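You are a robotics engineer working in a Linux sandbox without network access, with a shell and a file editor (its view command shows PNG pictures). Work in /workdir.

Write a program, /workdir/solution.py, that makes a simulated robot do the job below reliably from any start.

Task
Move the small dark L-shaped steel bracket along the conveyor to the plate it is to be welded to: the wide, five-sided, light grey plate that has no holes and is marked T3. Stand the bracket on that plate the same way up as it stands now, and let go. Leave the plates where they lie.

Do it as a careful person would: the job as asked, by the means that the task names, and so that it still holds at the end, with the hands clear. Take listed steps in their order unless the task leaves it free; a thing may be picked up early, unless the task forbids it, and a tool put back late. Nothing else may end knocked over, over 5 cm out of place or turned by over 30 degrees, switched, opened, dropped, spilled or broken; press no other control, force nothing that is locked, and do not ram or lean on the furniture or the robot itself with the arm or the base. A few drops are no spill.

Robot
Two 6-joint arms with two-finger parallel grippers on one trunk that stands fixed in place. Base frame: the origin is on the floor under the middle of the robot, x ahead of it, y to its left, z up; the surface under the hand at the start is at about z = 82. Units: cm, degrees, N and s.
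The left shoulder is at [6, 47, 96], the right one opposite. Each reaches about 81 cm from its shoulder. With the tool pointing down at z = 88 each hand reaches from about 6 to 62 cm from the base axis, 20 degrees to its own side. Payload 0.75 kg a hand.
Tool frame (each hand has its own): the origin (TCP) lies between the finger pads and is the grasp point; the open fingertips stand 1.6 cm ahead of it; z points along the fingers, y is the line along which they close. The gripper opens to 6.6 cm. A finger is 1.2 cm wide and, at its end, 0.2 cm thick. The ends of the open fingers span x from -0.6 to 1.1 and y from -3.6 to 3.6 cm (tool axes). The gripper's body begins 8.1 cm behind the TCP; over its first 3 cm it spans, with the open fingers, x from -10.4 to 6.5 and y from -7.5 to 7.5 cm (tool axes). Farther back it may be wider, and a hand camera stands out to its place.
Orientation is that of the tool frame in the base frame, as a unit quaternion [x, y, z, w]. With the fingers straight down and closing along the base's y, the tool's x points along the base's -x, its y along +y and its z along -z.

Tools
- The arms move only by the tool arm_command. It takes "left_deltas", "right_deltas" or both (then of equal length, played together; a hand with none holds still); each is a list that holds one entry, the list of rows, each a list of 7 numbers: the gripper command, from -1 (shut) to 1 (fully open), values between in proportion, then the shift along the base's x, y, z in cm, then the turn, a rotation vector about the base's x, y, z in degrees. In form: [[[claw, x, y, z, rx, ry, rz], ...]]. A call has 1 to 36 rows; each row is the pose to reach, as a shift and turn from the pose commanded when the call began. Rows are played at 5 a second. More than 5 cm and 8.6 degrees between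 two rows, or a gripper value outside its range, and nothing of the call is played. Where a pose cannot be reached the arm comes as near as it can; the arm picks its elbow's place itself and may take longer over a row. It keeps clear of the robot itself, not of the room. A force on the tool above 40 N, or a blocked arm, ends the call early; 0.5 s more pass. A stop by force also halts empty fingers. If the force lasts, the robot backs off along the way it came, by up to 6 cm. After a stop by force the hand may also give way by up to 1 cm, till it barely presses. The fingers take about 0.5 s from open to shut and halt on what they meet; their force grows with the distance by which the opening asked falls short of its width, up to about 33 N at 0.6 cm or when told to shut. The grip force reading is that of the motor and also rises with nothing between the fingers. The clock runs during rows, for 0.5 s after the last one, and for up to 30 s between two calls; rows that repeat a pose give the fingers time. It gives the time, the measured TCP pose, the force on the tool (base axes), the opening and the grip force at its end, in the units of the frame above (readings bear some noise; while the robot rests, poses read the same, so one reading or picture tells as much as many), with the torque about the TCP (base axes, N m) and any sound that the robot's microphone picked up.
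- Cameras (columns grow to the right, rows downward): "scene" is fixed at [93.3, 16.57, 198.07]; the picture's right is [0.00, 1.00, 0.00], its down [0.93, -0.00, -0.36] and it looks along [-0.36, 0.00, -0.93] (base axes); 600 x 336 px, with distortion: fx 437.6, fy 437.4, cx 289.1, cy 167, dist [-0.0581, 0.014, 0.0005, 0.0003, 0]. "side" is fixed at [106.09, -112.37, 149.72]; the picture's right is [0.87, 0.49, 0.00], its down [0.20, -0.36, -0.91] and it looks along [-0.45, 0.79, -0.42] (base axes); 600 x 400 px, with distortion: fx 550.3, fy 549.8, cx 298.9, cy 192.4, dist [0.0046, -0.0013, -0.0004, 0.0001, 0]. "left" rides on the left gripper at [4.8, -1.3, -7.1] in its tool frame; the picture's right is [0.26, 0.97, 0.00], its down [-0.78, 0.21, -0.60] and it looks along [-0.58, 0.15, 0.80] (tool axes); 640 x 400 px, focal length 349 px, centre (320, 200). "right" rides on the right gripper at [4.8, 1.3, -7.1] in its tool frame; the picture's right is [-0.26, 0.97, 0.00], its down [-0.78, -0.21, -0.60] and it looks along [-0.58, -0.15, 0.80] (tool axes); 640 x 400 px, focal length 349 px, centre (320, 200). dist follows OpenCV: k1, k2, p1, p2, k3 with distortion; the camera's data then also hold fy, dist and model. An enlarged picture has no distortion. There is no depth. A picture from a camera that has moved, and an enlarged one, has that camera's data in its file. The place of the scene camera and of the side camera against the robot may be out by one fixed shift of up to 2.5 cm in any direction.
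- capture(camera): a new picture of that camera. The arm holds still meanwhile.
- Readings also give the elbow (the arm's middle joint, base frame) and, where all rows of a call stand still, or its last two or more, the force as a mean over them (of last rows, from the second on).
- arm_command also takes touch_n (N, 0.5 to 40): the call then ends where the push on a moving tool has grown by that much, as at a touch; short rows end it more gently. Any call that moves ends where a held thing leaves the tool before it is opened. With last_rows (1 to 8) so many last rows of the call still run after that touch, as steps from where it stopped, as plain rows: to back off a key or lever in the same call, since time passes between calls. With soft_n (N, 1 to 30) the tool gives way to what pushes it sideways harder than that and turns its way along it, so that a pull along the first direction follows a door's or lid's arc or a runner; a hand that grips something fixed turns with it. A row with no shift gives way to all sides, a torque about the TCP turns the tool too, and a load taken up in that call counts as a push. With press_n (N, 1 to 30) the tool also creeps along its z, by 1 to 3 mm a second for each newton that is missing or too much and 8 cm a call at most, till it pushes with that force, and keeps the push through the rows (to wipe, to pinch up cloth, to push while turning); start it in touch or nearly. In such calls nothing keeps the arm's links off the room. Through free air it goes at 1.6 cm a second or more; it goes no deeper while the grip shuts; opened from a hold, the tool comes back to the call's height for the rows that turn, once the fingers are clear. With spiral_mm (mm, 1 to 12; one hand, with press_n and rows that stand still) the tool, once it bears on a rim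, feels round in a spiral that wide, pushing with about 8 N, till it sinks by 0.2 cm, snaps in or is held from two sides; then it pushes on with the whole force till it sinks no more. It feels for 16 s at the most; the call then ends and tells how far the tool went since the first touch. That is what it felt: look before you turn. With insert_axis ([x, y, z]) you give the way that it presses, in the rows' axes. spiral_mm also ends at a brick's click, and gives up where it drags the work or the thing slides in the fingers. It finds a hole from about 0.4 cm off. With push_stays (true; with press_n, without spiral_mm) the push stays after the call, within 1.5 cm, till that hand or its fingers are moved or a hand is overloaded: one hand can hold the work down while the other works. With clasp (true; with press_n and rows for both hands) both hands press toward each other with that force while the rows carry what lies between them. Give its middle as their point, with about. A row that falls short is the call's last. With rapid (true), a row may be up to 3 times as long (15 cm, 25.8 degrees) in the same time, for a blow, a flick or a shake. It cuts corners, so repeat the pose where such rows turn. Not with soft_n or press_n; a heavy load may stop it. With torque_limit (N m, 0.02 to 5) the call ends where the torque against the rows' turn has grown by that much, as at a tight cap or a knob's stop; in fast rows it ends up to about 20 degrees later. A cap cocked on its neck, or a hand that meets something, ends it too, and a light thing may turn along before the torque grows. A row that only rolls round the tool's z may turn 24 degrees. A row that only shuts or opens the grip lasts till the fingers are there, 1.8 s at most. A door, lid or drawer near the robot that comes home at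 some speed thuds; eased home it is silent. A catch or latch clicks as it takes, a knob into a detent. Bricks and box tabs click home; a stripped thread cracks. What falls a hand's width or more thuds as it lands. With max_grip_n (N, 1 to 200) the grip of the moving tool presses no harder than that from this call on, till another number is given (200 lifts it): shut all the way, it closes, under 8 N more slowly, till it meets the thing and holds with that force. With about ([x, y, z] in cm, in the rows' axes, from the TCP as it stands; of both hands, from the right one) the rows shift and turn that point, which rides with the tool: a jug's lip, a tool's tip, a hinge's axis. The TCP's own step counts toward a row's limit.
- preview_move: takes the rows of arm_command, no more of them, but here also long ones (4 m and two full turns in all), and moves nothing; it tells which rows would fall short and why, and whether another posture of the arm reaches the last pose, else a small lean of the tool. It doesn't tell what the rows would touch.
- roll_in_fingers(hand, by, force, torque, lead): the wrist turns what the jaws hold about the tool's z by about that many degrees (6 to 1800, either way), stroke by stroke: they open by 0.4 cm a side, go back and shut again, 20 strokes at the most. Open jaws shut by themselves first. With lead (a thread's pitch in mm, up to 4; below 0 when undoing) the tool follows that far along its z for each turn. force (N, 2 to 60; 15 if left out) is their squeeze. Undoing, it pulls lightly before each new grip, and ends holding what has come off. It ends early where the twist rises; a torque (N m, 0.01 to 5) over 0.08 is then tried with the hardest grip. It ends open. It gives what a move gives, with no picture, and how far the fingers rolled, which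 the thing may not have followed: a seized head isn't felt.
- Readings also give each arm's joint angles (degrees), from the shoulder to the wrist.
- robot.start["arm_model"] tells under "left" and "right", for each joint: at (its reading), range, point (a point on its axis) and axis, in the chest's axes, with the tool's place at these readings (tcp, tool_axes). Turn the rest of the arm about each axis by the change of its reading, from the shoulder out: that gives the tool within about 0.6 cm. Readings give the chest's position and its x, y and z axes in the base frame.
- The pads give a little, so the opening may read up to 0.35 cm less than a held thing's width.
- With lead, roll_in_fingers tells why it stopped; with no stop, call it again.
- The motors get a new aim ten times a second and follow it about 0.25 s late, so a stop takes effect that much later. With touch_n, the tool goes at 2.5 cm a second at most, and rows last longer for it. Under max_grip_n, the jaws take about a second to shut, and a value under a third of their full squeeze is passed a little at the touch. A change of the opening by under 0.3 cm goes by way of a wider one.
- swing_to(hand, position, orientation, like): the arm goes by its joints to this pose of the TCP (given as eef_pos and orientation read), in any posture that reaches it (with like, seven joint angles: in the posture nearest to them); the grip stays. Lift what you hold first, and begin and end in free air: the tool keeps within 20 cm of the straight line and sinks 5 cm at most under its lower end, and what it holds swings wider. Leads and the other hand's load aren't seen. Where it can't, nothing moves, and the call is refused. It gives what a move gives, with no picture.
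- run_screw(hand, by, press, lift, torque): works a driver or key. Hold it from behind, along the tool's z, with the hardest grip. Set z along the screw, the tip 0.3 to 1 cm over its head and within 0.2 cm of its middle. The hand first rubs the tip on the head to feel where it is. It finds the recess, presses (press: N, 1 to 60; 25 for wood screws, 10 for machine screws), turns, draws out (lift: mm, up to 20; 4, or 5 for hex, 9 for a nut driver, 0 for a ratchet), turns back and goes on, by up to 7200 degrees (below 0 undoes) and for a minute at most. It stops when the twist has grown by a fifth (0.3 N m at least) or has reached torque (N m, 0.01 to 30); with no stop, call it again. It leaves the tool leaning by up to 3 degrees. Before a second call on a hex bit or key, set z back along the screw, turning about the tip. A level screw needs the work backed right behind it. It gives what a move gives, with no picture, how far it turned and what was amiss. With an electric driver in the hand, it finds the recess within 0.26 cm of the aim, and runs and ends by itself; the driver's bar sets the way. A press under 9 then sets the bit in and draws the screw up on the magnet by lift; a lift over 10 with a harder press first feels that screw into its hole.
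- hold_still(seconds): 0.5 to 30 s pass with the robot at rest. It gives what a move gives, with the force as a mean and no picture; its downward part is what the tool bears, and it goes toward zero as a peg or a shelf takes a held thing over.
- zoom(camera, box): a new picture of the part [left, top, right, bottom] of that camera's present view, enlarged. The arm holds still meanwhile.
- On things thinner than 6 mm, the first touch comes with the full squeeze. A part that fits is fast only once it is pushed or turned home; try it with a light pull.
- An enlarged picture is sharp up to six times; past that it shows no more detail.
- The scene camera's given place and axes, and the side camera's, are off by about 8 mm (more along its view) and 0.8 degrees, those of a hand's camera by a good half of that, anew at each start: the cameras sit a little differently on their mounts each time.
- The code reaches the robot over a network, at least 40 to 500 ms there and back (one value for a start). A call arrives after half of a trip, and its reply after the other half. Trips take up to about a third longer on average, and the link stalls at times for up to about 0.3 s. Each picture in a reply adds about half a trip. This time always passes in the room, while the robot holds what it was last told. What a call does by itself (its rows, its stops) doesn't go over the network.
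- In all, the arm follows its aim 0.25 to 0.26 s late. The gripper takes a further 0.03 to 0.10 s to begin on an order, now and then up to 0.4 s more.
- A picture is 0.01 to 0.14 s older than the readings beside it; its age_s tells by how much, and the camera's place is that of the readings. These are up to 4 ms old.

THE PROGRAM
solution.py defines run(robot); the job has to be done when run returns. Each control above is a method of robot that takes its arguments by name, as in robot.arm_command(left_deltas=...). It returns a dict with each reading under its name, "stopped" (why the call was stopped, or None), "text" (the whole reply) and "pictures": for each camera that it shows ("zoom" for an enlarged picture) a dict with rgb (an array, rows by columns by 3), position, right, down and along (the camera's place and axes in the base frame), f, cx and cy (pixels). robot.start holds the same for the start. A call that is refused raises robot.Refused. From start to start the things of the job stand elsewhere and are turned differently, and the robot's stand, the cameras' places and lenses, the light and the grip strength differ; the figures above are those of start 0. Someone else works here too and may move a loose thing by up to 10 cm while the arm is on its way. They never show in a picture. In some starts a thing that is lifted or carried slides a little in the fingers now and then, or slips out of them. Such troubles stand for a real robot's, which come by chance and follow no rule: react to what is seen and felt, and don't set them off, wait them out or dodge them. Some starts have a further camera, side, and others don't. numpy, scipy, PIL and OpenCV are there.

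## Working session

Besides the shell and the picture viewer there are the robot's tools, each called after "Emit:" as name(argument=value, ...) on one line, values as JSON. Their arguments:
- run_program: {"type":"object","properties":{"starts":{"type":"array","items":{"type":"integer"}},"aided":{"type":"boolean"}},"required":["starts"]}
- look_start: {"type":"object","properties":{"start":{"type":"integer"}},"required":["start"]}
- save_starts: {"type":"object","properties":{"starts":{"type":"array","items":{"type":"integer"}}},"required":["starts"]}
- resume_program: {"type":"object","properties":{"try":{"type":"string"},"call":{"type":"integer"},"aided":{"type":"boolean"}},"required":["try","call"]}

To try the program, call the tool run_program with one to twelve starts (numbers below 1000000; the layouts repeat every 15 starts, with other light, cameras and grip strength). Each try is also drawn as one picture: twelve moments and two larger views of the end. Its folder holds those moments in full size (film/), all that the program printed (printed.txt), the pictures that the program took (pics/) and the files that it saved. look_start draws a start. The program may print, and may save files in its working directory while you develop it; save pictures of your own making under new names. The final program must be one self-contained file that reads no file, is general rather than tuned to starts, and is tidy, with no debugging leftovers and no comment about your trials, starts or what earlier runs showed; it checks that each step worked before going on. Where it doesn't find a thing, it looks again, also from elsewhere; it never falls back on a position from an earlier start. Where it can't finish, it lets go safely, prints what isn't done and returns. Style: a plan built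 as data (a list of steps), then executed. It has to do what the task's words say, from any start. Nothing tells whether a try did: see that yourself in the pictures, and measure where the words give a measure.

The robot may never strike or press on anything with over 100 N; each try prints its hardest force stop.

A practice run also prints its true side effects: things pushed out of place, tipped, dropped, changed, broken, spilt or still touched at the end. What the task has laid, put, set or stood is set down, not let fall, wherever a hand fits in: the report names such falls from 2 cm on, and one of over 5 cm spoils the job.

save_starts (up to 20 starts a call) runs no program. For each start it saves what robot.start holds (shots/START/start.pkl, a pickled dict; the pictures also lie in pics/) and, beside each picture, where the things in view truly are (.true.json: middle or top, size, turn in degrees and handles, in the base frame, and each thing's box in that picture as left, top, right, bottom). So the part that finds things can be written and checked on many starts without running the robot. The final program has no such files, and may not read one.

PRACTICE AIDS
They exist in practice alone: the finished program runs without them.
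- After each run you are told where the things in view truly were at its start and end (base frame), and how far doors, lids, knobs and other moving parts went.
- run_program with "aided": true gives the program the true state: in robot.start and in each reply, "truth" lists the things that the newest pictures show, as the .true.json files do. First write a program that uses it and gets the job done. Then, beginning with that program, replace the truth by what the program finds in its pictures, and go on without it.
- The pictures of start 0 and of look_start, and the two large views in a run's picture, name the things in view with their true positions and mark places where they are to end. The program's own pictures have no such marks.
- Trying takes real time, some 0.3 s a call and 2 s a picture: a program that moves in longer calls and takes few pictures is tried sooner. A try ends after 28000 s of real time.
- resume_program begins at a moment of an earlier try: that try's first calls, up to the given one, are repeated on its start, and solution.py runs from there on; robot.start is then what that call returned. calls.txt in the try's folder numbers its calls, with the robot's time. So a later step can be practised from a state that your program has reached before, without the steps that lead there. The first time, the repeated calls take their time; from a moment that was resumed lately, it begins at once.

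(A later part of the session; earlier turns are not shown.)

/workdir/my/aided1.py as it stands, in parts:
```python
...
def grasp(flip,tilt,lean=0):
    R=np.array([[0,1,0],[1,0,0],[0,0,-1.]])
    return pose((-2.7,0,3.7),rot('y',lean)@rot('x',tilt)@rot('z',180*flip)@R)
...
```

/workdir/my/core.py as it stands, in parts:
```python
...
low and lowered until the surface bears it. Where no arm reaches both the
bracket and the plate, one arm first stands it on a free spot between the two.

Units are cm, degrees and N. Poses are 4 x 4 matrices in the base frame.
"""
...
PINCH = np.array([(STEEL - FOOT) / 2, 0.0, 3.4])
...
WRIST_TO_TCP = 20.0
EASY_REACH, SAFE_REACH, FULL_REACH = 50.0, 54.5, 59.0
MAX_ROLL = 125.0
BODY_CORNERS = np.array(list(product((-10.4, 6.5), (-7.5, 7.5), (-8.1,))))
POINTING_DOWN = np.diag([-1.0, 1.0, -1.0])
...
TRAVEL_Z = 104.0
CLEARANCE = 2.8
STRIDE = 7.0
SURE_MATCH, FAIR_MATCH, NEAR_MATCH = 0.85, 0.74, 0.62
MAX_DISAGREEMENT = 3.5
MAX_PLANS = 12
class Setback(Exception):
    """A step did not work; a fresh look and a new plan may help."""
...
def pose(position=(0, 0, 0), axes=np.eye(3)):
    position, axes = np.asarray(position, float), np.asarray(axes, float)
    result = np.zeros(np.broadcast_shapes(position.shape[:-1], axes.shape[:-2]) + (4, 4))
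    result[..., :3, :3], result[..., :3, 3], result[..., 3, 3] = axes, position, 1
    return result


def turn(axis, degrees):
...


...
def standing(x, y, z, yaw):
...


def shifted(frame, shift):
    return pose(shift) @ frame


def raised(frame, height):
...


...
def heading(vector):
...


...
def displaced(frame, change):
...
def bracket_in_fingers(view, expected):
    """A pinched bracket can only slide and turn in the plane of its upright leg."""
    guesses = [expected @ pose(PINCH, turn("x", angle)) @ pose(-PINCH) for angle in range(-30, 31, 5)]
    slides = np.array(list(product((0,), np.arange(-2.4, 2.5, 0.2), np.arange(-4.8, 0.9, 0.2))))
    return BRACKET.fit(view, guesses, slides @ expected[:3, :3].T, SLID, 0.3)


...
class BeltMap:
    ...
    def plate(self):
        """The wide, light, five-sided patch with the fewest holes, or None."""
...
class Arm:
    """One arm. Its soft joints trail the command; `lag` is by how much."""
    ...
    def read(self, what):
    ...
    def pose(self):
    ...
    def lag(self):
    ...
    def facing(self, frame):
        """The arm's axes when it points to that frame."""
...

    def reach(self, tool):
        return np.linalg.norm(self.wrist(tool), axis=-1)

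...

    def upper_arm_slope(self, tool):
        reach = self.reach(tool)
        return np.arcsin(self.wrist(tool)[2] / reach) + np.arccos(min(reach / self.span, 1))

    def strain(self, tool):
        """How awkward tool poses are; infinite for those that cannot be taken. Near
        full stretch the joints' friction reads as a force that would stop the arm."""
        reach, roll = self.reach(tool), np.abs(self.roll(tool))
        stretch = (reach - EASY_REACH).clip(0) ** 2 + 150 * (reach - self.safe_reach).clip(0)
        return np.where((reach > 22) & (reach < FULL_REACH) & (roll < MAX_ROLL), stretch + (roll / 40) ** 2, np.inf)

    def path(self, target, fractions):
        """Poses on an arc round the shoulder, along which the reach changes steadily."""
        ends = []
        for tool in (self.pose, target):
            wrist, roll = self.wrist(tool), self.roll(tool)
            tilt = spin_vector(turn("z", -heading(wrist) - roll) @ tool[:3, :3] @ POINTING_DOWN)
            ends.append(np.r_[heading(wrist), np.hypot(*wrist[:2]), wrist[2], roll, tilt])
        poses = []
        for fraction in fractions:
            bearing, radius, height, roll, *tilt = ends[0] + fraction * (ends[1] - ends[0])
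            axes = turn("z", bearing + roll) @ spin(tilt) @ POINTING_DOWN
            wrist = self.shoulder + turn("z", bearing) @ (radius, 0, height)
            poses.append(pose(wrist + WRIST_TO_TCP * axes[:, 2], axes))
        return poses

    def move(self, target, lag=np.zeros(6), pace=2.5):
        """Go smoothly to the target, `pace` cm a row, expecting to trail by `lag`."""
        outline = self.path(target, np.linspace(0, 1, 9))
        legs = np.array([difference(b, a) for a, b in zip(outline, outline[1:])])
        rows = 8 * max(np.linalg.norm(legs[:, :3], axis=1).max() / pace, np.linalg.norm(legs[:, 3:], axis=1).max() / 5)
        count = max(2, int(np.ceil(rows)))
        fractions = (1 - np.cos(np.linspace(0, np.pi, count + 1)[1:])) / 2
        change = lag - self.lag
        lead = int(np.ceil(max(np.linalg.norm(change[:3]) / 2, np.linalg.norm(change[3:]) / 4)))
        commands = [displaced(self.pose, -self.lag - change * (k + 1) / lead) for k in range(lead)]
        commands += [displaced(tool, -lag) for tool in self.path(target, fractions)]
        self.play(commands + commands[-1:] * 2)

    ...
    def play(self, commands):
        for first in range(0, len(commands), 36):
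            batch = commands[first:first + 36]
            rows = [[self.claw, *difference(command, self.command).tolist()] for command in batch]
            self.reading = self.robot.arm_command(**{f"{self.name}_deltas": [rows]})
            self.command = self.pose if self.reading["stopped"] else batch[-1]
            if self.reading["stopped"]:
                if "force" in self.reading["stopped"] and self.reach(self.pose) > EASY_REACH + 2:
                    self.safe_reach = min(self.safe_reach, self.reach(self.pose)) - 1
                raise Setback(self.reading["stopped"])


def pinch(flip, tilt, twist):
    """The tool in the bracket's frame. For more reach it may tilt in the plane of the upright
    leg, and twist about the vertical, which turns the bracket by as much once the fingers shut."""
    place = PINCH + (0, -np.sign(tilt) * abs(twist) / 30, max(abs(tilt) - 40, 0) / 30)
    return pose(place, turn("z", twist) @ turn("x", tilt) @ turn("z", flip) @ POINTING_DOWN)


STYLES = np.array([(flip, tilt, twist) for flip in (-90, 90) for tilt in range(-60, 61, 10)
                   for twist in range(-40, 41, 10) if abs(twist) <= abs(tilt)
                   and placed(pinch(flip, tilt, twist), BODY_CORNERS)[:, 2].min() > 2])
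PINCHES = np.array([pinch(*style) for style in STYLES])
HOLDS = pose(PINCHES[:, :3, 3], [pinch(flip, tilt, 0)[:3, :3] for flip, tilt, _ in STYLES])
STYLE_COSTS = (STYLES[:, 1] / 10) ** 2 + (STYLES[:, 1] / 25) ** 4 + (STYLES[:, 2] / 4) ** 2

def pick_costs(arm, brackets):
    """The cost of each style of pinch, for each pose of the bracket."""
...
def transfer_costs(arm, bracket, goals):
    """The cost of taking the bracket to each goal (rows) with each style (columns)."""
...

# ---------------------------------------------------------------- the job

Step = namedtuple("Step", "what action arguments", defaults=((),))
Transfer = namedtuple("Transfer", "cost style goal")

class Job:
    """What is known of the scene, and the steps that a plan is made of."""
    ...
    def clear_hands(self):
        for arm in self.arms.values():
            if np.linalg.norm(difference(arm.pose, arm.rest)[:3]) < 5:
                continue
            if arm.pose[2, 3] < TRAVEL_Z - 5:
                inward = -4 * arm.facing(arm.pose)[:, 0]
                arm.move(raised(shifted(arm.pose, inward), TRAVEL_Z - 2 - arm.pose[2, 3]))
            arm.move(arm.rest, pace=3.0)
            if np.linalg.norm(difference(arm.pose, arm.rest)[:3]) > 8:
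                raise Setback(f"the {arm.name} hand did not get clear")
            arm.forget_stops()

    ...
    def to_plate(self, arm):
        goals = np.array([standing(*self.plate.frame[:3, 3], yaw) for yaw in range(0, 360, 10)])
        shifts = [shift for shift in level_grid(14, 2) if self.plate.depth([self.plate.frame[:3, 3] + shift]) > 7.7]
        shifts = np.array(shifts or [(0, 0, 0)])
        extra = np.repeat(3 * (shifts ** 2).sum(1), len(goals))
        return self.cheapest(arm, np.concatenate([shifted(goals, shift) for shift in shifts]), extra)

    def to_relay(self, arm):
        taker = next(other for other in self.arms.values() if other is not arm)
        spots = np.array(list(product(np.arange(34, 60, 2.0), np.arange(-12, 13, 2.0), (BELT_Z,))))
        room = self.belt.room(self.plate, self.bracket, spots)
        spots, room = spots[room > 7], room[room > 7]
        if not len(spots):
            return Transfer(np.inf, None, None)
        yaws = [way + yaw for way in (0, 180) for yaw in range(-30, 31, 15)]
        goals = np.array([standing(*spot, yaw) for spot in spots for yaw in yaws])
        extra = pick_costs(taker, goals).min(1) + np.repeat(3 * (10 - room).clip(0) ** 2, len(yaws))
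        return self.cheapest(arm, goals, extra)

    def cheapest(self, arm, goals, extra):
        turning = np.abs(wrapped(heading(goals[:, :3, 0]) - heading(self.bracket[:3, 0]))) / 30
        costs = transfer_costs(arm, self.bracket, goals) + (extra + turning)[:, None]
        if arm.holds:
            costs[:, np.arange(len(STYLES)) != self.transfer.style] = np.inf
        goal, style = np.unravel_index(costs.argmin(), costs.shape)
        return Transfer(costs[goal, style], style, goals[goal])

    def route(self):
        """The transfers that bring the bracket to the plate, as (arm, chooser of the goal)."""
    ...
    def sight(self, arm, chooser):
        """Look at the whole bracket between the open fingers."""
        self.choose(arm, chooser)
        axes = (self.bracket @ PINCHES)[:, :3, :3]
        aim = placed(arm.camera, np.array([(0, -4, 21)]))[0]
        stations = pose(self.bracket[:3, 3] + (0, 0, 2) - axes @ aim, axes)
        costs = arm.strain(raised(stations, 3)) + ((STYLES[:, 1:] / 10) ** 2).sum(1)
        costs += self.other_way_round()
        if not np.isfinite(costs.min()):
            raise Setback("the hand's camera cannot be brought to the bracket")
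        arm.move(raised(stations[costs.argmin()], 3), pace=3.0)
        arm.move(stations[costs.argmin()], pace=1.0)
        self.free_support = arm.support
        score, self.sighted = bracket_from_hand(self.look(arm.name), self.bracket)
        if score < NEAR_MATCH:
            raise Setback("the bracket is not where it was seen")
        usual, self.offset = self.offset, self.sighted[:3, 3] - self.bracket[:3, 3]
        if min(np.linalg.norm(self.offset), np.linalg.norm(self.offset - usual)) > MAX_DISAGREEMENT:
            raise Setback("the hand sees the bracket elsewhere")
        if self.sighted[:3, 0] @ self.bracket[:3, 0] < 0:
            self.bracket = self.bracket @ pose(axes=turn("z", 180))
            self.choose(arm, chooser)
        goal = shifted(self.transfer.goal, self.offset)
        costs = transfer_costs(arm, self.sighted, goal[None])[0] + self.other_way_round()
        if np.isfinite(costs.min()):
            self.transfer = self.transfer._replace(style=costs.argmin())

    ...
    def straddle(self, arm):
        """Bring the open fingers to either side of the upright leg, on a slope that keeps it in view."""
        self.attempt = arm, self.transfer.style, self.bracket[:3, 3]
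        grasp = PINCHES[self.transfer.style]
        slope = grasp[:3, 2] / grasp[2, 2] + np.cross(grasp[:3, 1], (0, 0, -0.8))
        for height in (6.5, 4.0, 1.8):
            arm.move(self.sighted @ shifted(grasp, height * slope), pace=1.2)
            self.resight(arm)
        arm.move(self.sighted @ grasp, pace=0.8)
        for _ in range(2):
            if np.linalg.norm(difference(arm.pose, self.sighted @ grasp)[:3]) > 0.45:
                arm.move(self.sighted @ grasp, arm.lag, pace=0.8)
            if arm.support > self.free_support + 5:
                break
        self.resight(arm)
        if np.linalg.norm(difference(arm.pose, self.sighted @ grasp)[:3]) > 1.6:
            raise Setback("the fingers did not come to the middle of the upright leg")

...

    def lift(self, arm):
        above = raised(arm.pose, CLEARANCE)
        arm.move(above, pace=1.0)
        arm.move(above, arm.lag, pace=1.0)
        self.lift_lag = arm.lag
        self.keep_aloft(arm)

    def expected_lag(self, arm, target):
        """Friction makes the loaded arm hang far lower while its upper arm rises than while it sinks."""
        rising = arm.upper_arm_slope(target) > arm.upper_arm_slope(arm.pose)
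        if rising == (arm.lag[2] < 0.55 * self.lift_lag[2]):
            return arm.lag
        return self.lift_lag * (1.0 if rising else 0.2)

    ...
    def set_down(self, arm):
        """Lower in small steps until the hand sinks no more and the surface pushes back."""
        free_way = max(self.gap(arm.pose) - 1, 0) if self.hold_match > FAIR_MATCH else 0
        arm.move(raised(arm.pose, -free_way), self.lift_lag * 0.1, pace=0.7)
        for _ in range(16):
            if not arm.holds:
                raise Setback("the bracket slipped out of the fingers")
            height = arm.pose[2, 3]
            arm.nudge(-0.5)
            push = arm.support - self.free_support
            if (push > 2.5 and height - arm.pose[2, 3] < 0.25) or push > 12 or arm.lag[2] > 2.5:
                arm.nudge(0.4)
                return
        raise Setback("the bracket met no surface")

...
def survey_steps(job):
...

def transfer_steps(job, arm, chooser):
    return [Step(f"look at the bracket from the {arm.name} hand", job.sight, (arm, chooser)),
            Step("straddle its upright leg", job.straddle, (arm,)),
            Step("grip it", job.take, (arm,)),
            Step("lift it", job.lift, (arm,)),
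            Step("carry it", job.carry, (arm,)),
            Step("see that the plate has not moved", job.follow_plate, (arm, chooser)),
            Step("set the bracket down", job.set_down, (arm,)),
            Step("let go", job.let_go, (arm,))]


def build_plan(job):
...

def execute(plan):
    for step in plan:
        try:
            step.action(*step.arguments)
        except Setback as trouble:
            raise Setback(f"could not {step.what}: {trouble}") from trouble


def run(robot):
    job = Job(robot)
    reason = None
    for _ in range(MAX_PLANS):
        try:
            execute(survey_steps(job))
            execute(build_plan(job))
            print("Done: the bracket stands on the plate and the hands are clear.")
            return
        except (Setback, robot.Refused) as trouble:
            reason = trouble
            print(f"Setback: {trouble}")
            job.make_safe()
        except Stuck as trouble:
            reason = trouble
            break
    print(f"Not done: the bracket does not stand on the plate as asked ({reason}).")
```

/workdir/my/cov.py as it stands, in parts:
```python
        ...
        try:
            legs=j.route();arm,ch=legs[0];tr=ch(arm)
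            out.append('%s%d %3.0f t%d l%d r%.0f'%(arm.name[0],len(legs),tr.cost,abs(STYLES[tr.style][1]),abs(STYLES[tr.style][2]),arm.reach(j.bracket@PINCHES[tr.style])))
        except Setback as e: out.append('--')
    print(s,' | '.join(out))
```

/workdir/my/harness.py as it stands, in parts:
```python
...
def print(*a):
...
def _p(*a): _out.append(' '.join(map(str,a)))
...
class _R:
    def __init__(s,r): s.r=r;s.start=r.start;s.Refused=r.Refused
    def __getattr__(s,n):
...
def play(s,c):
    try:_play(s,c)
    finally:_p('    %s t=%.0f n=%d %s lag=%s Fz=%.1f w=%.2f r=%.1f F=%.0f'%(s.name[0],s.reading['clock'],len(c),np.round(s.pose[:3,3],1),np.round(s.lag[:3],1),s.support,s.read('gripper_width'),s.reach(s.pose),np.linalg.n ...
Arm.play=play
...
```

```bash
cd /workdir && export OMP_NUM_THREADS=1 OPENBLAS_NUM_THREADS=1; python3 - <<'E'
s=open('my/core.py').read()
def rep(a,b):
    global s
    assert s.count(a)==1,(s.count(a),a)
    s=s.replace(a,b)
rep("""bracket and the plate, one arm first stands it on a free spot between the two.
""","""bracket and the plate, one arm first stands it on a free spot between the two.
A bracket that stands too far out to be lifted is first slid nearer.
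""")
rep("MAX_ROLL = 125.0\n","LIFTING_RANGE = 64.5\nMAX_ROLL, MIN_BEND = 125.0, 10.0\nMAX_LAG = 7.0\n")
rep("STRIDE = 7.0\n","STRIDE = 7.0\nCARRYING_TILT = 40\n")
rep("for angle in range(-30, 31, 5)]\n    slides","for angle in range(-12, 13, 4)]\n    slides")
rep('''    def upper_arm_slope(self, tool):
        reach = self.reach(tool)
        return np.arcsin(self.wrist(tool)[2] / reach) + np.arccos(min(reach / self.span, 1))
''','''    def slopes(self, tool):
        """The angles of the upper arm and of the forearm above the level."""
        reach = self.reach(tool)
        mean, half = np.arcsin(self.wrist(tool)[..., 2] / reach), np.arccos(np.minimum(reach / self.span, 1))
        return np.degrees(mean + half), np.degrees(mean - half)

    def bend(self, tool):
        """How far the tool points below or beside the line of the forearm, on which the wrist locks."""
        along = tool[..., :3, 2]
        level, swing = np.hypot(along[..., 0], along[..., 1]), np.radians(heading(along) - heading(self.wrist(tool)))
        below = self.slopes(tool)[1] - np.degrees(np.arctan2(along[..., 2], level * np.cos(swing)))
        return below + np.degrees(np.arcsin(level * np.sin(swing))) ** 2 / 30
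''')
rep('''    def reach(self, tool):
''','''    def distance(self, frame):
        """The lever that a load in that frame has on the shoulder."""
        return np.linalg.norm(frame[..., :2, 3] - self.shoulder[:2], axis=-1)

    def drawn_in(self, frame, way):
        return shifted(frame, -way * self.facing(frame)[:, 0])

    def reach(self, tool):
''')
rep("""        stretch = (reach - EASY_REACH).clip(0) ** 2 + 150 * (reach - self.safe_reach).clip(0)
        return np.where((reach > 22) & (reach < FULL_REACH) & (roll < MAX_ROLL), stretch + (roll / 40) ** 2, np.inf)
""","""        stretch = (reach - EASY_REACH).clip(0) ** 2 + 150 * (reach - self.safe_reach).clip(0)
        wrist = (roll / 40) ** 2 + (MIN_BEND + 8 - self.bend(tool)).clip(0) ** 2
        return np.where((reach > 22) & (reach < FULL_REACH) & (roll < MAX_ROLL), stretch + wrist, np.inf)
""")
rep('''"""Poses on an arc round the shoulder, along which the reach changes steadily."""''','''"""Poses on an arc round the shoulder, along which the reach changes steadily and the wrist stays bent."""''')
rep("""            poses.append(pose(wrist + WRIST_TO_TCP * axes[:, 2], axes))
""","""            tool = pose(wrist + WRIST_TO_TCP * axes[:, 2], axes)
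            dip = turn("z", bearing) @ (0, max(MIN_BEND - self.bend(tool), 0), 0)
            poses.append(displaced(tool, np.r_[0, 0, 0, dip]))
""")
rep("""        rows = 8 * max(np.linalg.norm(legs[:, :3], axis=1).max() / pace, np.linalg.norm(legs[:, 3:], axis=1).max() / 5)
        count = max(2, int(np.ceil(rows)))
""","""        shift, angle = np.linalg.norm(legs.reshape(-1, 2, 3), axis=2).max(0)
        count = max(2, int(np.ceil(len(legs) * max(shift / pace, angle / 4.5))))
""")
rep("""        change = lag - self.lag
""","""        lag = lag * MAX_LAG / max(np.linalg.norm(lag[:3]), MAX_LAG)
        change = lag - self.lag
""")
rep("""            self.reading = self.robot.arm_command(**{f"{self.name}_deltas": [rows]})
            self.command = self.pose if self.reading["stopped"] else batch[-1]
            if self.reading["stopped"]:
                if "force" in self.reading["stopped"] and self.reach(self.pose) > EASY_REACH + 2:
                    self.safe_reach = min(self.safe_reach, self.reach(self.pose)) - 1
                raise Setback(self.reading["stopped"])
""","""            lag = self.lag
            self.reading = self.robot.arm_command(**{f"{self.name}_deltas": [rows]})
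            if self.reading["stopped"]:
                self.command = self.pose
                if "force" in self.reading["stopped"] and self.reach(self.pose) > EASY_REACH + 2:
                    self.safe_reach = min(self.safe_reach, self.reach(self.pose)) - 1
                raise Setback(self.reading["stopped"])
            if "out of reach" in self.reading["text"]:
                self.command = displaced(self.pose, -lag)
                raise Setback(f"the {self.name} arm fell short")
            self.command = batch[-1]
""")
rep("""    place = PINCH + (0, -np.sign(tilt) * abs(twist) / 30, max(abs(tilt) - 40, 0) / 30)
""","""    beyond = max(abs(tilt) - CARRYING_TILT, 0)
    place = PINCH + (0, -np.sign(tilt) * (2.2 if beyond else abs(twist) / 40), beyond / 30)
""")
a=s.index("STYLE_COSTS = ");b=s.index("# ---------------------------------------------------------------- the job")
s=s[:a]+'''APPROACHES = PINCHES[:, :3, 2] / PINCHES[:, 2:3, 2] + np.cross(PINCHES[:, :3, 1], (0, 0, -0.8))
STYLE_COSTS = (STYLES[:, 1] / 10) ** 2 + (STYLES[:, 1] / 25) ** 4 + (STYLES[:, 2] / 4) ** 2
APPROACH_HEIGHTS = (6.5, 4.0, 1.8)


def pinch_costs(arm, brackets):
    """The cost of each style of pinch, for each pose of the bracket."""
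    above = brackets[..., None, :, :] @ shifted(PINCHES, APPROACH_HEIGHTS[0] * APPROACHES)
    tools = raised(brackets[..., None, :, :] @ PINCHES, CLEARANCE)
    return 0.3 * arm.strain(above) + arm.strain(tools) + STYLE_COSTS + arm.distrust


def load_costs(arm, brackets):
    """The cost of bearing the bracket with each style, for each of its poses."""
    lever = (arm.distance(brackets[..., None, :, :] @ HOLDS) - LIFTING_RANGE + 5).clip(0)
    return np.where(np.abs(STYLES[:, 1]) <= CARRYING_TILT, lever ** 2, np.inf)


def lift_costs(arm, brackets):
    return pinch_costs(arm, brackets) + load_costs(arm, brackets)


def carry_costs(arm, bracket, goals):
    """The cost of carrying the bracket to each goal (rows) with each style (columns)."""
    return lift_costs(arm, bracket) + load_costs(arm, goals) + arm.strain(raised(goals[:, None] @ HOLDS, CLEARANCE))


def slide_costs(arm, bracket, goals):
    """The cost of sliding the bracket to each goal (rows) with each style (columns)."""
    return pinch_costs(arm, bracket) + arm.strain(goals[:, None] @ PINCHES)


'''+s[b:]
rep('"cost style goal")','"cost style goal rating")')
rep("return self.cheapest(arm, np.concatenate([shifted(goals, shift) for shift in shifts]), extra)","return self.cheapest(arm, carry_costs, np.concatenate([shifted(goals, shift) for shift in shifts]), extra)")
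rep("Transfer(np.inf, None, None)","Transfer(np.inf, None, None, None)")
rep("extra = pick_costs(taker, goals)","extra = lift_costs(taker, goals)")
rep("""        return self.cheapest(arm, goals, extra)

    def cheapest(self, arm, goals, extra):
""","""        return self.cheapest(arm, carry_costs, goals, extra)

    def nearer(self, arm):
        goals = arm.drawn_in(self.bracket, np.clip(arm.distance(self.bracket) - EASY_REACH, 0, 8))[None]
        room = self.belt.room(self.plate, self.bracket, goals[:, :3, 3])
        return self.cheapest(arm, slide_costs, goals, 10 * (7 - room).clip(0) ** 2)

    def cheapest(self, arm, rating, goals, extra):
""")
rep("costs = transfer_costs(arm, self.bracket, goals) +","costs = rating(arm, self.bracket, goals) +")
rep("""        return Transfer(costs[goal, style], style, goals[goal])
""",'''        return Transfer(costs[goal, style], style, goals[goal], rating)

    def fetcher(self):
        """The arm that has to slide the bracket nearer before it can be lifted, or None."""
        if min(lift_costs(arm, self.bracket).min() for arm in self.arms.values()) < 130:
            return None
        return min(self.arms.values(), key=lambda arm: self.nearer(arm).cost)
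''')
rep("costs = transfer_costs(arm, self.sighted, goal[None])[0]","costs = self.transfer.rating(arm, self.sighted, goal[None])[0]")
rep("""        slope = grasp[:3, 2] / grasp[2, 2] + np.cross(grasp[:3, 1], (0, 0, -0.8))
        for height in (6.5, 4.0, 1.8):
            arm.move(self.sighted @ shifted(grasp, height * slope), pace=1.2)
""","""        for height in APPROACH_HEIGHTS:
            arm.move(self.sighted @ shifted(grasp, height * APPROACHES[self.transfer.style]), pace=1.2)
""")
rep("""                inward = -4 * arm.facing(arm.pose)[:, 0]
                arm.move(raised(shifted(arm.pose, inward), TRAVEL_Z - 2 - arm.pose[2, 3]))
""","""                arm.move(raised(arm.drawn_in(arm.pose, 4), TRAVEL_Z - 2 - arm.pose[2, 3]))
""")
rep("""    def lift(self, arm):
""",'''    def slide(self, arm):
        way = arm.distance(self.bracket) - arm.distance(self.transfer.goal)
        arm.move(arm.drawn_in(arm.pose, way), arm.lag, pace=0.8)
        if not arm.holds:
            raise Setback("the bracket slipped out of the fingers")

    def lift(self, arm):
        """An arm that is stretched too far to bear the bracket first draws it in a little."""
        excess = max(arm.distance(arm.pose) - LIFTING_RANGE, arm.reach(arm.pose) - arm.safe_reach)
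        if excess > 0:
            arm.move(arm.drawn_in(arm.pose, excess + 0.5), arm.lag, pace=0.8)
''')
rep("rising = arm.upper_arm_slope(target) > arm.upper_arm_slope(arm.pose)","rising = arm.slopes(target)[0] > arm.slopes(arm.pose)[0]")
rep("or arm.lag[2] > 2.5:","or arm.lag[2] > 4:")
open('my/core.py','w').write(s)
c=open('my/cov.py').read()
c=c.replace("legs=j.route();","f=j.fetcher();legs=[(f,j.nearer)]*9 if f else j.route();").replace("r%.0f'","r%.0f b%.0f'").replace("PINCHES[tr.style])))","PINCHES[tr.style]),arm.bend(j.bracket@PINCHES[tr.style])))")
c=c.replace("    print(s,","    j.bracket=standing(*b['centre'][:2],82,b['yaw']);arm,ch=j.route()[0];g=ch(arm).goal;j.bracket=g;t2=j.to_plate(j.arms['right']);print('   relay',g[:2,3],round(heading(g[:3,0])),STYLES[t2.style],np.round(t2.goal[:2,3]-j.plate.frame[:2,3],1))\n    print(s,")
open('my/cov.py','w').write(c)
E
time python3 my/cov.py; python3 - <<'E'
import sys,pickle;sys.path.insert(0,'/workdir/my')
from core import *
class R:pass
st,log=pickle.load(open('/workdir/runs/012_start47/calls.pkl','rb'));r=R();r.start=st;A={n:Arm(r,n) for n in('left','right')}
for step,n,k,x in log[:70:3]:
    if n=='arm_command':
        a=A[[q for q in k if q.endswith('deltas')][0][:-7]];a.reading=x;J=a.read('joint angles');print(round(a.bend(a.pose),1),J[4:6],np.round(a.slopes(a.pose),1),90-J[1],90-J[1]-J[3])
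E
```

```text
   relay [42. -2.] 0 [90 20  0] [0. 0.]
0 l2  56 t40 l0 r51 b26 | l2  78 t40 l10 r52 b27 | l2  35 t30 l0 r48 b37 | l2  35 t30 l0 r44 b28 | l2  35 t30 l0 r46 b29 | l2  56 t40 l0 r50 b22 | l9 104 t60 l20 r53 b32 | l9 218 t60 l10 r55 b27 | l9  94 t60 l10 r54 b39
   relay [42. -2.] 0 [90 20  0] [0. 0.]
1 l2  33 t30 l0 r35 b25 | l2  33 t30 l0 r36 b19 | l2  33 t30 l0 r28 b14 | l2  37 t20 l0 r28 b29 | l2  35 t30 l0 r29 b32 | l2  35 t30 l0 r37 b39 | l2  34 t30 l0 r43 b39 | l2  33 t30 l0 r45 b35 | l2  33 t30 l0 r42 b27
   relay [46.  0.] 0 [ 90  30 -10] [0. 0.]
2 l2  79 t40 l10 r53 b48 | l2 118 t40 l20 r53 b48 | l2  56 t30 l0 r51 b66 | l2  53 t30 l0 r47 b53 | r1  50 t40 l10 r53 b55 | r1  28 t30 l10 r52 b61 | r1  59 t40 l10 r54 b79 | l9 487 t60 l20 r56 b26 | l9 126 t60 l20 r54 b37
   relay [46.  0.] 0 [ 90  30 -10] [0. 0.]
3 l2  53 t30 l0 r36 b31 | l2  54 t30 l0 r40 b46 | l2  54 t30 l0 r32 b40 | l2  53 t30 l0 r27 b27 | l2  53 t30 l0 r29 b18 | l2  52 t30 l0 r36 b21 | l2  52 t30 l0 r42 b30 | l2  53 t30 l0 r46 b39 | l2  54 t30 l0 r45 b45
   relay [42.  2.] -15 [90 30  0] [0. 0.]
4 l2  39 t30 l0 r42 b91 | l2  38 t30 l0 r46 b95 | l2  37 t30 l0 r39 b87 | l2  38 t30 l0 r33 b83 | l2  38 t20 l0 r33 b66 | l2  37 t20 l0 r40 b70 | l2  37 t20 l0 r47 b78 | l2  41 t20 l0 r51 b85 | l2  39 t20 l0 r50 b85
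   relay [42.  2.] -15 [90 30  0] [0. 0.]
5 l2  42 t30 l0 r50 b99 | l2  43 t20 l0 r50 b86 | l2  42 t30 l0 r45 b90 | l2  42 t30 l0 r40 b87 | l2  43 t30 l0 r42 b90 | l2  43 t30 l0 r49 b99 | r1  70 t40 l20 r53 b50 | l2  72 t40 l0 r46 b80 | l2  70 t0 l0 r51 b68
   relay [40.  2.] 0 [90 30  0] [0. 0.]
6 l2  29 t20 l0 r49 b45 | l2  38 t30 l0 r51 b40 | l2  29 t20 l0 r47 b44 | l2  29 t20 l0 r41 b35 | l2  29 t20 l0 r40 b34 | l2  29 t20 l0 r46 b40 | l2  36 t30 l0 r50 b34 | l2  81 t40 l0 r52 b25 | l2  83 t40 l0 r53 b29
   relay [42.  2.] -15 [90 30  0] [0. 0.]
7 l2  42 t20 l0 r50 b86 | l2  47 t10 l0 r50 b75 | l2  41 t30 l0 r47 b94 | l2  40 t30 l0 r43 b88 | l2  40 t30 l0 r46 b89 | l2  41 t20 l0 r50 b86 | l2  56 t30 l0 r42 b34 | l2  57 t30 l0 r46 b45 | l2  57 t30 l0 r46 b53
   relay [42.  2.] 0 [90 30  0] [0. 0.]
8 l2  29 t20 l0 r35 b37 | l2  30 t20 l0 r41 b48 | l2  30 t20 l0 r34 b44 | l2  30 t20 l0 r27 b38 | l2  29 t20 l0 r26 b30 | l2  28 t30 l0 r29 b18 | l2  28 t30 l0 r36 b24 | l2  28 t30 l0 r41 b34 | l2  29 t30 l0 r42 b44
   relay [44.  0.] 0 [90 30  0] [0. 0.]
9 l2  44 t30 l0 r44 b92 | l2  49 t30 l0 r47 b98 | l2  49 t30 l0 r40 b89 | l2  45 t30 l0 r35 b83 | l2  43 t30 l0 r37 b81 | r1  20 t30 l0 r52 b49 | r1  19 t30 l0 r52 b43 | l2  68 t30 l20 r51 b91 | l2  59 t20 l10 r51 b83
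   relay [42. -2.] 0 [90 20  0] [0. 0.]
10 l2  55 t40 l10 r52 b99 | l2 103 t40 l30 r53 b83 | l2  40 t30 l10 r50 b87 | l2  34 t20 l0 r47 b70 | l2  33 t20 l0 r48 b67 | l2  41 t30 l10 r51 b71 | l2 126 t40 l30 r54 b56 | l9 162 t50 l40 r54 b51 | l9 162 t50 l40 r54 b66
   relay [42.  2.] 0 [90 30  0] [0. 0.]
11 l2  51 t20 l10 r50 b80 | l2  85 t30 l10 r50 b81 | l2  46 t30 l0 r50 b101 | l2  45 t20 l0 r42 b74 | l2  43 t20 l0 r42 b72 | l2  42 t20 l0 r48 b77 | l2  75 t30 l20 r52 b89 | l2 151 t40 l30 r53 b95 | l2 119 t40 l20 r53 b98
   relay [42.  2.] -15 [90 30  0] [0. 0.]
12 l2  40 t30 l0 r47 b97 | l2  48 t20 l0 r52 b89 | l2  39 t30 l0 r47 b96 | l2  39 t30 l0 r40 b88 | l2  40 t30 l0 r37 b86 | l2  40 t20 l0 r41 b73 | l2  41 t30 l0 r49 b100 | l2  64 t20 l10 r53 b88 | l2  70 t0 l0 r52 b70
   relay [44.  2.] -15 [90 30  0] [0. 0.]
13 l2  49 t30 l0 r46 b87 | l2  49 t30 l0 r49 b93 | l2  49 t30 l0 r42 b83 | l2  49 t30 l0 r36 b77 | l2  49 t30 l0 r37 b79 | l2  49 t30 l0 r44 b87 | l2  52 t30 l0 r51 b96 | l2  63 t20 l0 r52 b89 | l2  59 t20 l0 r52 b88
   relay [42.  2.] 0 [90 30  0] [0. 0.]
14 l2  41 t20 l0 r44 b75 | l2  43 t30 l0 r49 b99 | l2  43 t30 l0 r41 b90 | l2  42 t20 l0 r35 b67 | l2  40 t20 l0 r36 b65 | r1  47 t40 l10 r51 b28 | r1  50 t40 l0 r52 b32 | l2  66 t30 l10 r53 b100 | l2  58 t20 l10 r52 b84
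90.4 [-0.2, 89.8] [98.7  0.1] 109.2 -0.5999999999999943
46.1 [35.2, 37.2] [ 47.  -23.2] 57.8 -23.60000000000001
26.0 [97.2, 30.1] [ 39.6 -34.5] 50.4 -34.9
25.3 [89.0, 27.1] [ 29.8 -29.1] 40.7 -29.299999999999997
34.7 [71.8, 28.7] [ 31.4 -26.4] 42.3 -26.700000000000003
37.3 [70.9, 29.9] [ 29.6 -25.7] 40.5 -26.0
92.0 [0.3, 91.4] [98.8  2.5] 109.4 1.9000000000000057
6.1 [-8.7, 5.5] [ 55.6 -36.1] 66.2 -36.7
107.3 [7.5, 104.8] [94.6  2.1] 105.2 1.4000000000000057
77.6 [58.3, 46.5] [ 43.3 -29.3] 54.1 -29.699999999999996
68.8 [51.9, 44.6] [ 30.2 -24.3] 41.0 -24.599999999999994
73.9 [45.9, 48.5] [ 31.8 -18.4] 42.7 -18.699999999999996
real	0m42.948s
user	0m41.417s
sys	0m0.995s
```

```bash
cd /workdir && export OMP_NUM_THREADS=1 OPENBLAS_NUM_THREADS=1; python3 - <<'E'
s=open('my/core.py').read()
def rep(a,b):
    global s
    assert s.count(a)==1,(s.count(a),a)
    s=s.replace(a,b)
a=s.index("def transfer_steps");b=s.index("def execute(plan)")
s=s[:a]+'''def taking_steps(job, arm, chooser):
    return [Step(f"look at the bracket from the {arm.name} hand", job.sight, (arm, chooser)),
            Step("straddle its upright leg", job.straddle, (arm,)),
            Step("grip it", job.take, (arm,))]


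def fetching_plan(job):
    """Empty unless the bracket stands too far out to be lifted."""
    arm = job.fetcher()
    if arm is None:
        return []
    return [*taking_steps(job, arm, job.nearer),
            Step("slide it nearer", job.slide, (arm,)),
            Step("let go", job.let_go, (arm,)),
            *survey_steps(job)]


def carrying_plan(job):
    plan = []
    for arm, chooser in job.route():
        plan += [*taking_steps(job, arm, chooser),
                 Step("lift it", job.lift, (arm,)),
                 Step("carry it", job.carry, (arm,)),
                 Step("see that the plate has not moved", job.follow_plate, (arm, chooser)),
                 Step("set the bracket down", job.set_down, (arm,)),
                 Step("let go", job.let_go, (arm,)),
                 *survey_steps(job)]
    return plan + [Step("check that the bracket stands on the plate", job.check_result)]


'''+s[b:]
rep("            execute(build_plan(job))\n","            execute(fetching_plan(job))\n            execute(carrying_plan(job))\n")
open('my/core.py','w').write(s)
h=open('my/harness.py').read()
h=h.replace("s.r=r;s.start=r.start;s.Refused=r.Refused","""
        s.r=r;s.start=dict(r.start);s.Refused=r.Refused
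        if 'arm_model' not in s.start or 'left' not in s.start['pictures']:
            s.start['arm_model']={n:{'point':[[6,y,-4.81],[6,y,0],[6,y,0],[12.12,y+4.06,29.69],[0,0,0],[37.05,y+20.63,31.68],[0,0,0]]} for n,y in(('left',47),('right',-47))}
            s.start.update(r.hold_still(seconds=0.5));s.start['truth']=[]
            s.start['pictures']={c:r.capture(camera=c)['pictures'][c] for c in('left','right','scene')}""")
h=h.replace("w=%.2f r=%.1f F=%.0f'","w=%.2f r=%.1f F=%.0f D=%.0f b=%.0f'").replace("np.linalg.norm(s.read('contact_force')))","np.linalg.norm(s.read('contact_force')),s.distance(s.pose),s.read('joint angles')[5])")
open('my/harness.py','w').write(h)
E
cat my/core.py my/harness.py > solution.py; python3 -c "import solution"
```

```text
(no output)
```

Emit:
resume_program(try="011_start47", call=10, aided=true)

```text
start 47: the program ran to its end; ended at 205 s after 116 calls; force stops 0; side effects: none; picture: runs/014_start47/film.png
truly, at the start (base frame, cm): angle cleat middle [55.2, 4.4, 85.0], turned 8.0 degrees; corner tab plate middle [64.7, -25.5, 82.3], turned -49.0 degrees
truly, at the end (base frame, cm): angle cleat middle [61.8, -25.6, 85.6], turned -49.0 degrees; corner tab plate middle [64.7, -25.5, 82.3], turned -49.0 degrees; narrow bright flat bar middle [62.4, -71.4, 82.3], turned 126.0 degrees
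Done: the bracket stands on the plate and the hands are clear.
```

```bash
cd /workdir && head -75 runs/014_start47/out.txt | cut -c1-150; cat > my/force.py <<'E'

_base=STYLE_COSTS.copy();_n=[0]
_ft=Job.fetcher
def fetcher(s):
    _n[0]+=1
    if _n[0]>1: STYLE_COSTS[:]=_base;return _ft(s)
    k=int(round(abs(s.robot.start['left_eef_pos'][0]+s.robot.start['right_eef_pos'][1])*100))
    t,arm=[(60,'left'),(50,'left'),(60,'right'),(50,'right')][k%4]
    STYLE_COSTS[:]=_base+np.where(abs(STYLES[:,1])==t,0,400)
    if s.nearer(s.arms[arm]).cost>700: arm='left'
    _p('FORCE',t,arm)
    return s.arms[arm]
Job.fetcher=fetcher
_rt=Job.route
def route(s):
    STYLE_COSTS[:]=_base;return _rt(s)
Job.route=route
E
cat my/core.py my/harness.py my/force.py > solution.py
```

```text
move the hands clear
find the plate
find the bracket
bracket_from_afar 0.95 [61.2 -1. 84.5] y5 t1 true ([61.9, -0.3, 85.0], 6.0, 0)
move the hands clear
look at the bracket from the left hand
CHOICE 115.5 [-90 -60 20] [55.1 4.3 84.5] y5 t1
l t=37 n=25 [53.7 7.7 92.8] lag=[-0.4 0.3 -0.4] Fz=-0.7 w=6.59 r=51.3 F=19 D=62 b=36
l t=39 n=6 [53.8 7.5 90.4] lag=[-0.3 0.1 0.2] Fz=5.7 w=6.59 r=50.8 F=7 D=62 b=32
bracket_from_hand 0.72 [61.6 -0.9 84.6] y7 t1 true ([61.9, -0.3, 85.0], 6.0, 0)
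straddle its upright leg
STYLE [-90 -60 20]
l t=42 n=11 [50.7 15.5 90.4] lag=[-0.4 -0.1 -1.7] Fz=-7.0 w=6.59 r=40.6 F=17 D=55 b=34
bracket_from_near 0.71 [60.8 -0.6 83.9] y6 t2 true ([61.9, -0.3, 85.0], 6.0, 0)
l t=45 n=9 [52.8 10.4 89.1] lag=[-0.6 0.2 -0.3] Fz=3.6 w=6.59 r=44.7 F=15 D=59 b=29
bracket_from_near 0.73 [61.1 -0.8 84.] y6 t2 true ([61.9, -0.3, 85.0], 6.0, 0)
l t=48 n=9 [55.6 5.3 86.7] lag=[-0.5 0.2 -0.3] Fz=4.9 w=6.59 r=49.6 F=17 D=65 b=26
bracket_from_near 0.74 [61.2 -0.9 84.3] y6 t2 true ([61.9, -0.3, 85.0], 6.0, 0)
l t=51 n=10 [57.8 1.2 84.8] lag=[-0.5 0.2 -0.5] Fz=6.2 w=6.59 r=53.6 F=17 D=69 b=25
l t=53 n=4 [58.2 1. 85.3] lag=[-0.5 0.3 -0.6] Fz=5.8 w=6.59 r=54.1 F=20 D=70 b=25
bracket_from_near 0.73 [61.3 -0.9 84.4] y6 t2 true ([61.9, -0.3, 85.0], 6.0, 0)
grip it
l t=55 n=3 [58.2 0.9 85.4] lag=[-0.5 0.1 -0.5] Fz=5.1 w=0.58 r=54.1 F=12 D=70 b=25
TAKEN 0.60
slide it nearer
l t=59 n=13 [52.4 5.8 85.3] lag=[-0.3 -0.2 -0.6] Fz=-0.1 w=0.58 r=46.5 F=17 D=62 b=25
let go
RELEASE true ([56.4, 5.5, 85.0], 27.0, 0) goal [55.1 4.3 84.5] y5 t1
l t=61 n=3 [52.4 5.8 85.3] lag=[-0.3 -0.2 -0.6] Fz=1.2 w=3.26 r=46.5 F=2 D=62 b=25
l t=64 n=12 [49.6 11.2 94.9] lag=[-0.3 -0.2 -1.7] Fz=-6.1 w=6.54 r=42.5 F=17 D=56 b=28
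move the hands clear
l t=67 n=7 [46.4 13.5 100.7] lag=[-0. -0.2 -1.3] Fz=-3.1 w=6.54 r=40.8 F=15 D=52 b=30
l t=72 n=23 [29.8 54.8 105.6] lag=[-0.2 -0.2 -0.4] Fz=-7.2 w=6.54 r=38.9 F=8 D=25 b=89
find the plate
find the bracket
bracket_from_afar 0.95 [55.8 4.9 84.8] y26 t2 true ([56.4, 5.5, 85.0], 27.0, 0)
move the hands clear
look at the bracket from the left hand
CHOICE 81.3 [-90 -40 10] [46. 0. 85.] y0 t0
l t=79 n=23 [50.2 13.4 94.7] lag=[-0.5 0.3 -0.4] Fz=-0.3 w=6.54 r=49.5 F=14 D=55 b=50
l t=81 n=6 [50.4 13.3 92.3] lag=[-0.3 0.1 0.2] Fz=5.7 w=6.54 r=48.9 F=6 D=56 b=46
bracket_from_hand 0.85 [56.2 5.1 84.4] y27 t1 true ([56.4, 5.5, 85.0], 27.0, 0)
straddle its upright leg
STYLE [-90 -40 10]
l t=84 n=7 [46.8 12.9 89.5] lag=[-0.3 0.2 -1.6] Fz=-4.2 w=6.54 r=42.0 F=18 D=53 b=21
bracket_from_near 0.80 [56.2 4.7 84.5] y27 t1 true ([56.4, 5.5, 85.0], 27.0, 0)
l t=87 n=8 [49.2 9.2 88.7] lag=[-0.5 0.3 -0.2] Fz=1.8 w=6.54 r=45.3 F=16 D=57 b=20
bracket_from_near 0.78 [56.1 4.9 84.7] y27 t2 true ([56.4, 5.5, 85.0], 27.0, 0)
l t=90 n=7 [51.3 6.4 86.5] lag=[-0.5 0.2 -0.3] Fz=1.4 w=6.54 r=48.5 F=17 D=61 b=22
bracket_from_near 0.83 [56.2 4.8 84.8] y27 t1 true ([56.4, 5.5, 85.0], 27.0, 0)
l t=92 n=8 [53.1 4.1 84.6] lag=[-0.6 0.3 -0.4] Fz=3.4 w=6.54 r=51.1 F=19 D=64 b=23
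l t=94 n=4 [53.6 3.6 85.1] lag=[-0.6 0.2 -0.4] Fz=1.8 w=6.54 r=51.9 F=20 D=64 b=25
bracket_from_near 0.81 [56.1 4.9 84.8] y27 t2 true ([56.4, 5.5, 85.0], 27.0, 0)
grip it
l t=96 n=3 [53.7 3.5 85.2] lag=[-0.5 0.1 -0.4] Fz=3.9 w=0.55 r=52.0 F=5 D=65 b=25
TAKEN 0.92
lift it
l t=98 n=4 [53.6 3.6 85.2] lag=[-0.2 -0.2 -0.4] Fz=3.5 w=0.55 r=51.7 F=22 D=64 b=24
l t=100 n=6 [53.1 4. 85.2] lag=[-0.6 0.4 -2.8] Fz=-7.2 w=0.55 r=51.6 F=14 D=64 b=26
l t=102 n=5 [53.2 3.7 86.1] lag=[-1. 0.5 -4.6] Fz=-14.3 w=0.55 r=52.0 F=13 D=64 b=28
HOLD 0.90 tcp [-2.5 -0. 3.4] [55.2 5.3 85.7] y37 t2 gap 0.8 true ([55.4, 5.9, 86.0], 37.0, 1)
l t=104 n=4 [53.4 3.5 88.5] lag=[-0.6 0.3 -4.1] Fz=-9.4 w=0.55 r=52.0 F=26 D=64 b=28
HOLD 0.96 tcp [-2.5 -0.1 3.5] [55.5 5.1 88.1] y36 t3 gap 3.2 true ([55.7, 5.8, 88.3], 37.0, 1)
carry it
l t=106 n=7 [49. 1.3 88.2] lag=[-0.5 0.5 -3.8] Fz=-10.3 w=0.55 r=51.7 F=28 D=63 b=35
HOLD 0.93 tcp [-2.6 -0.1 3.5] [51.4 2.2 87.8] y19 t1 gap 3.0 true ([51.7, 2.7, 88.2], 19.0, 1)
l t=109 n=7 [43.9 0.2 88.3] lag=[-0.4 0.4 -3.6] Fz=-10.3 w=0.55 r=51.4 F=27 D=60 b=45
HOLD 0.89 tcp [-2.6 -0. 3.5] [46.5 0.2 87.8] y-0 t2 gap 2.9 true ([46.9, 0.7, 88.4], 0.0, 1)
see that the plate has not moved
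set the bracket down
l t=112 n=7 [43.6 0.4 86.2] lag=[-0.4 0.2 -0.6] Fz=2.1 w=0.55 r=50.7 F=4 D=60 b=42
l t=114 n=4 [43.6 0.3 85.7] lag=[-0.4 0.2 -0.6] Fz=2.3 w=0.55 r=50.7 F=4 D=60 b=42
l t=115 n=4 [43.5 0.3 85.3] lag=[-0.5 0.2 -0.5] Fz=1.9 w=0.55 r=50.6 F=3 D=60 b=41
l t=117 n=4 [43.6 0.3 85.] lag=[-0.4 0.2 -0.3] Fz=3.7 w=0.55 r=50.6 F=7 D=60 b=41
l t=118 n=5 [43.6 0.2 85.] lag=[-0.3 0.1 0.2] Fz=5.7 w=0.55 r=50.5 F=9 D=60 b=40
```

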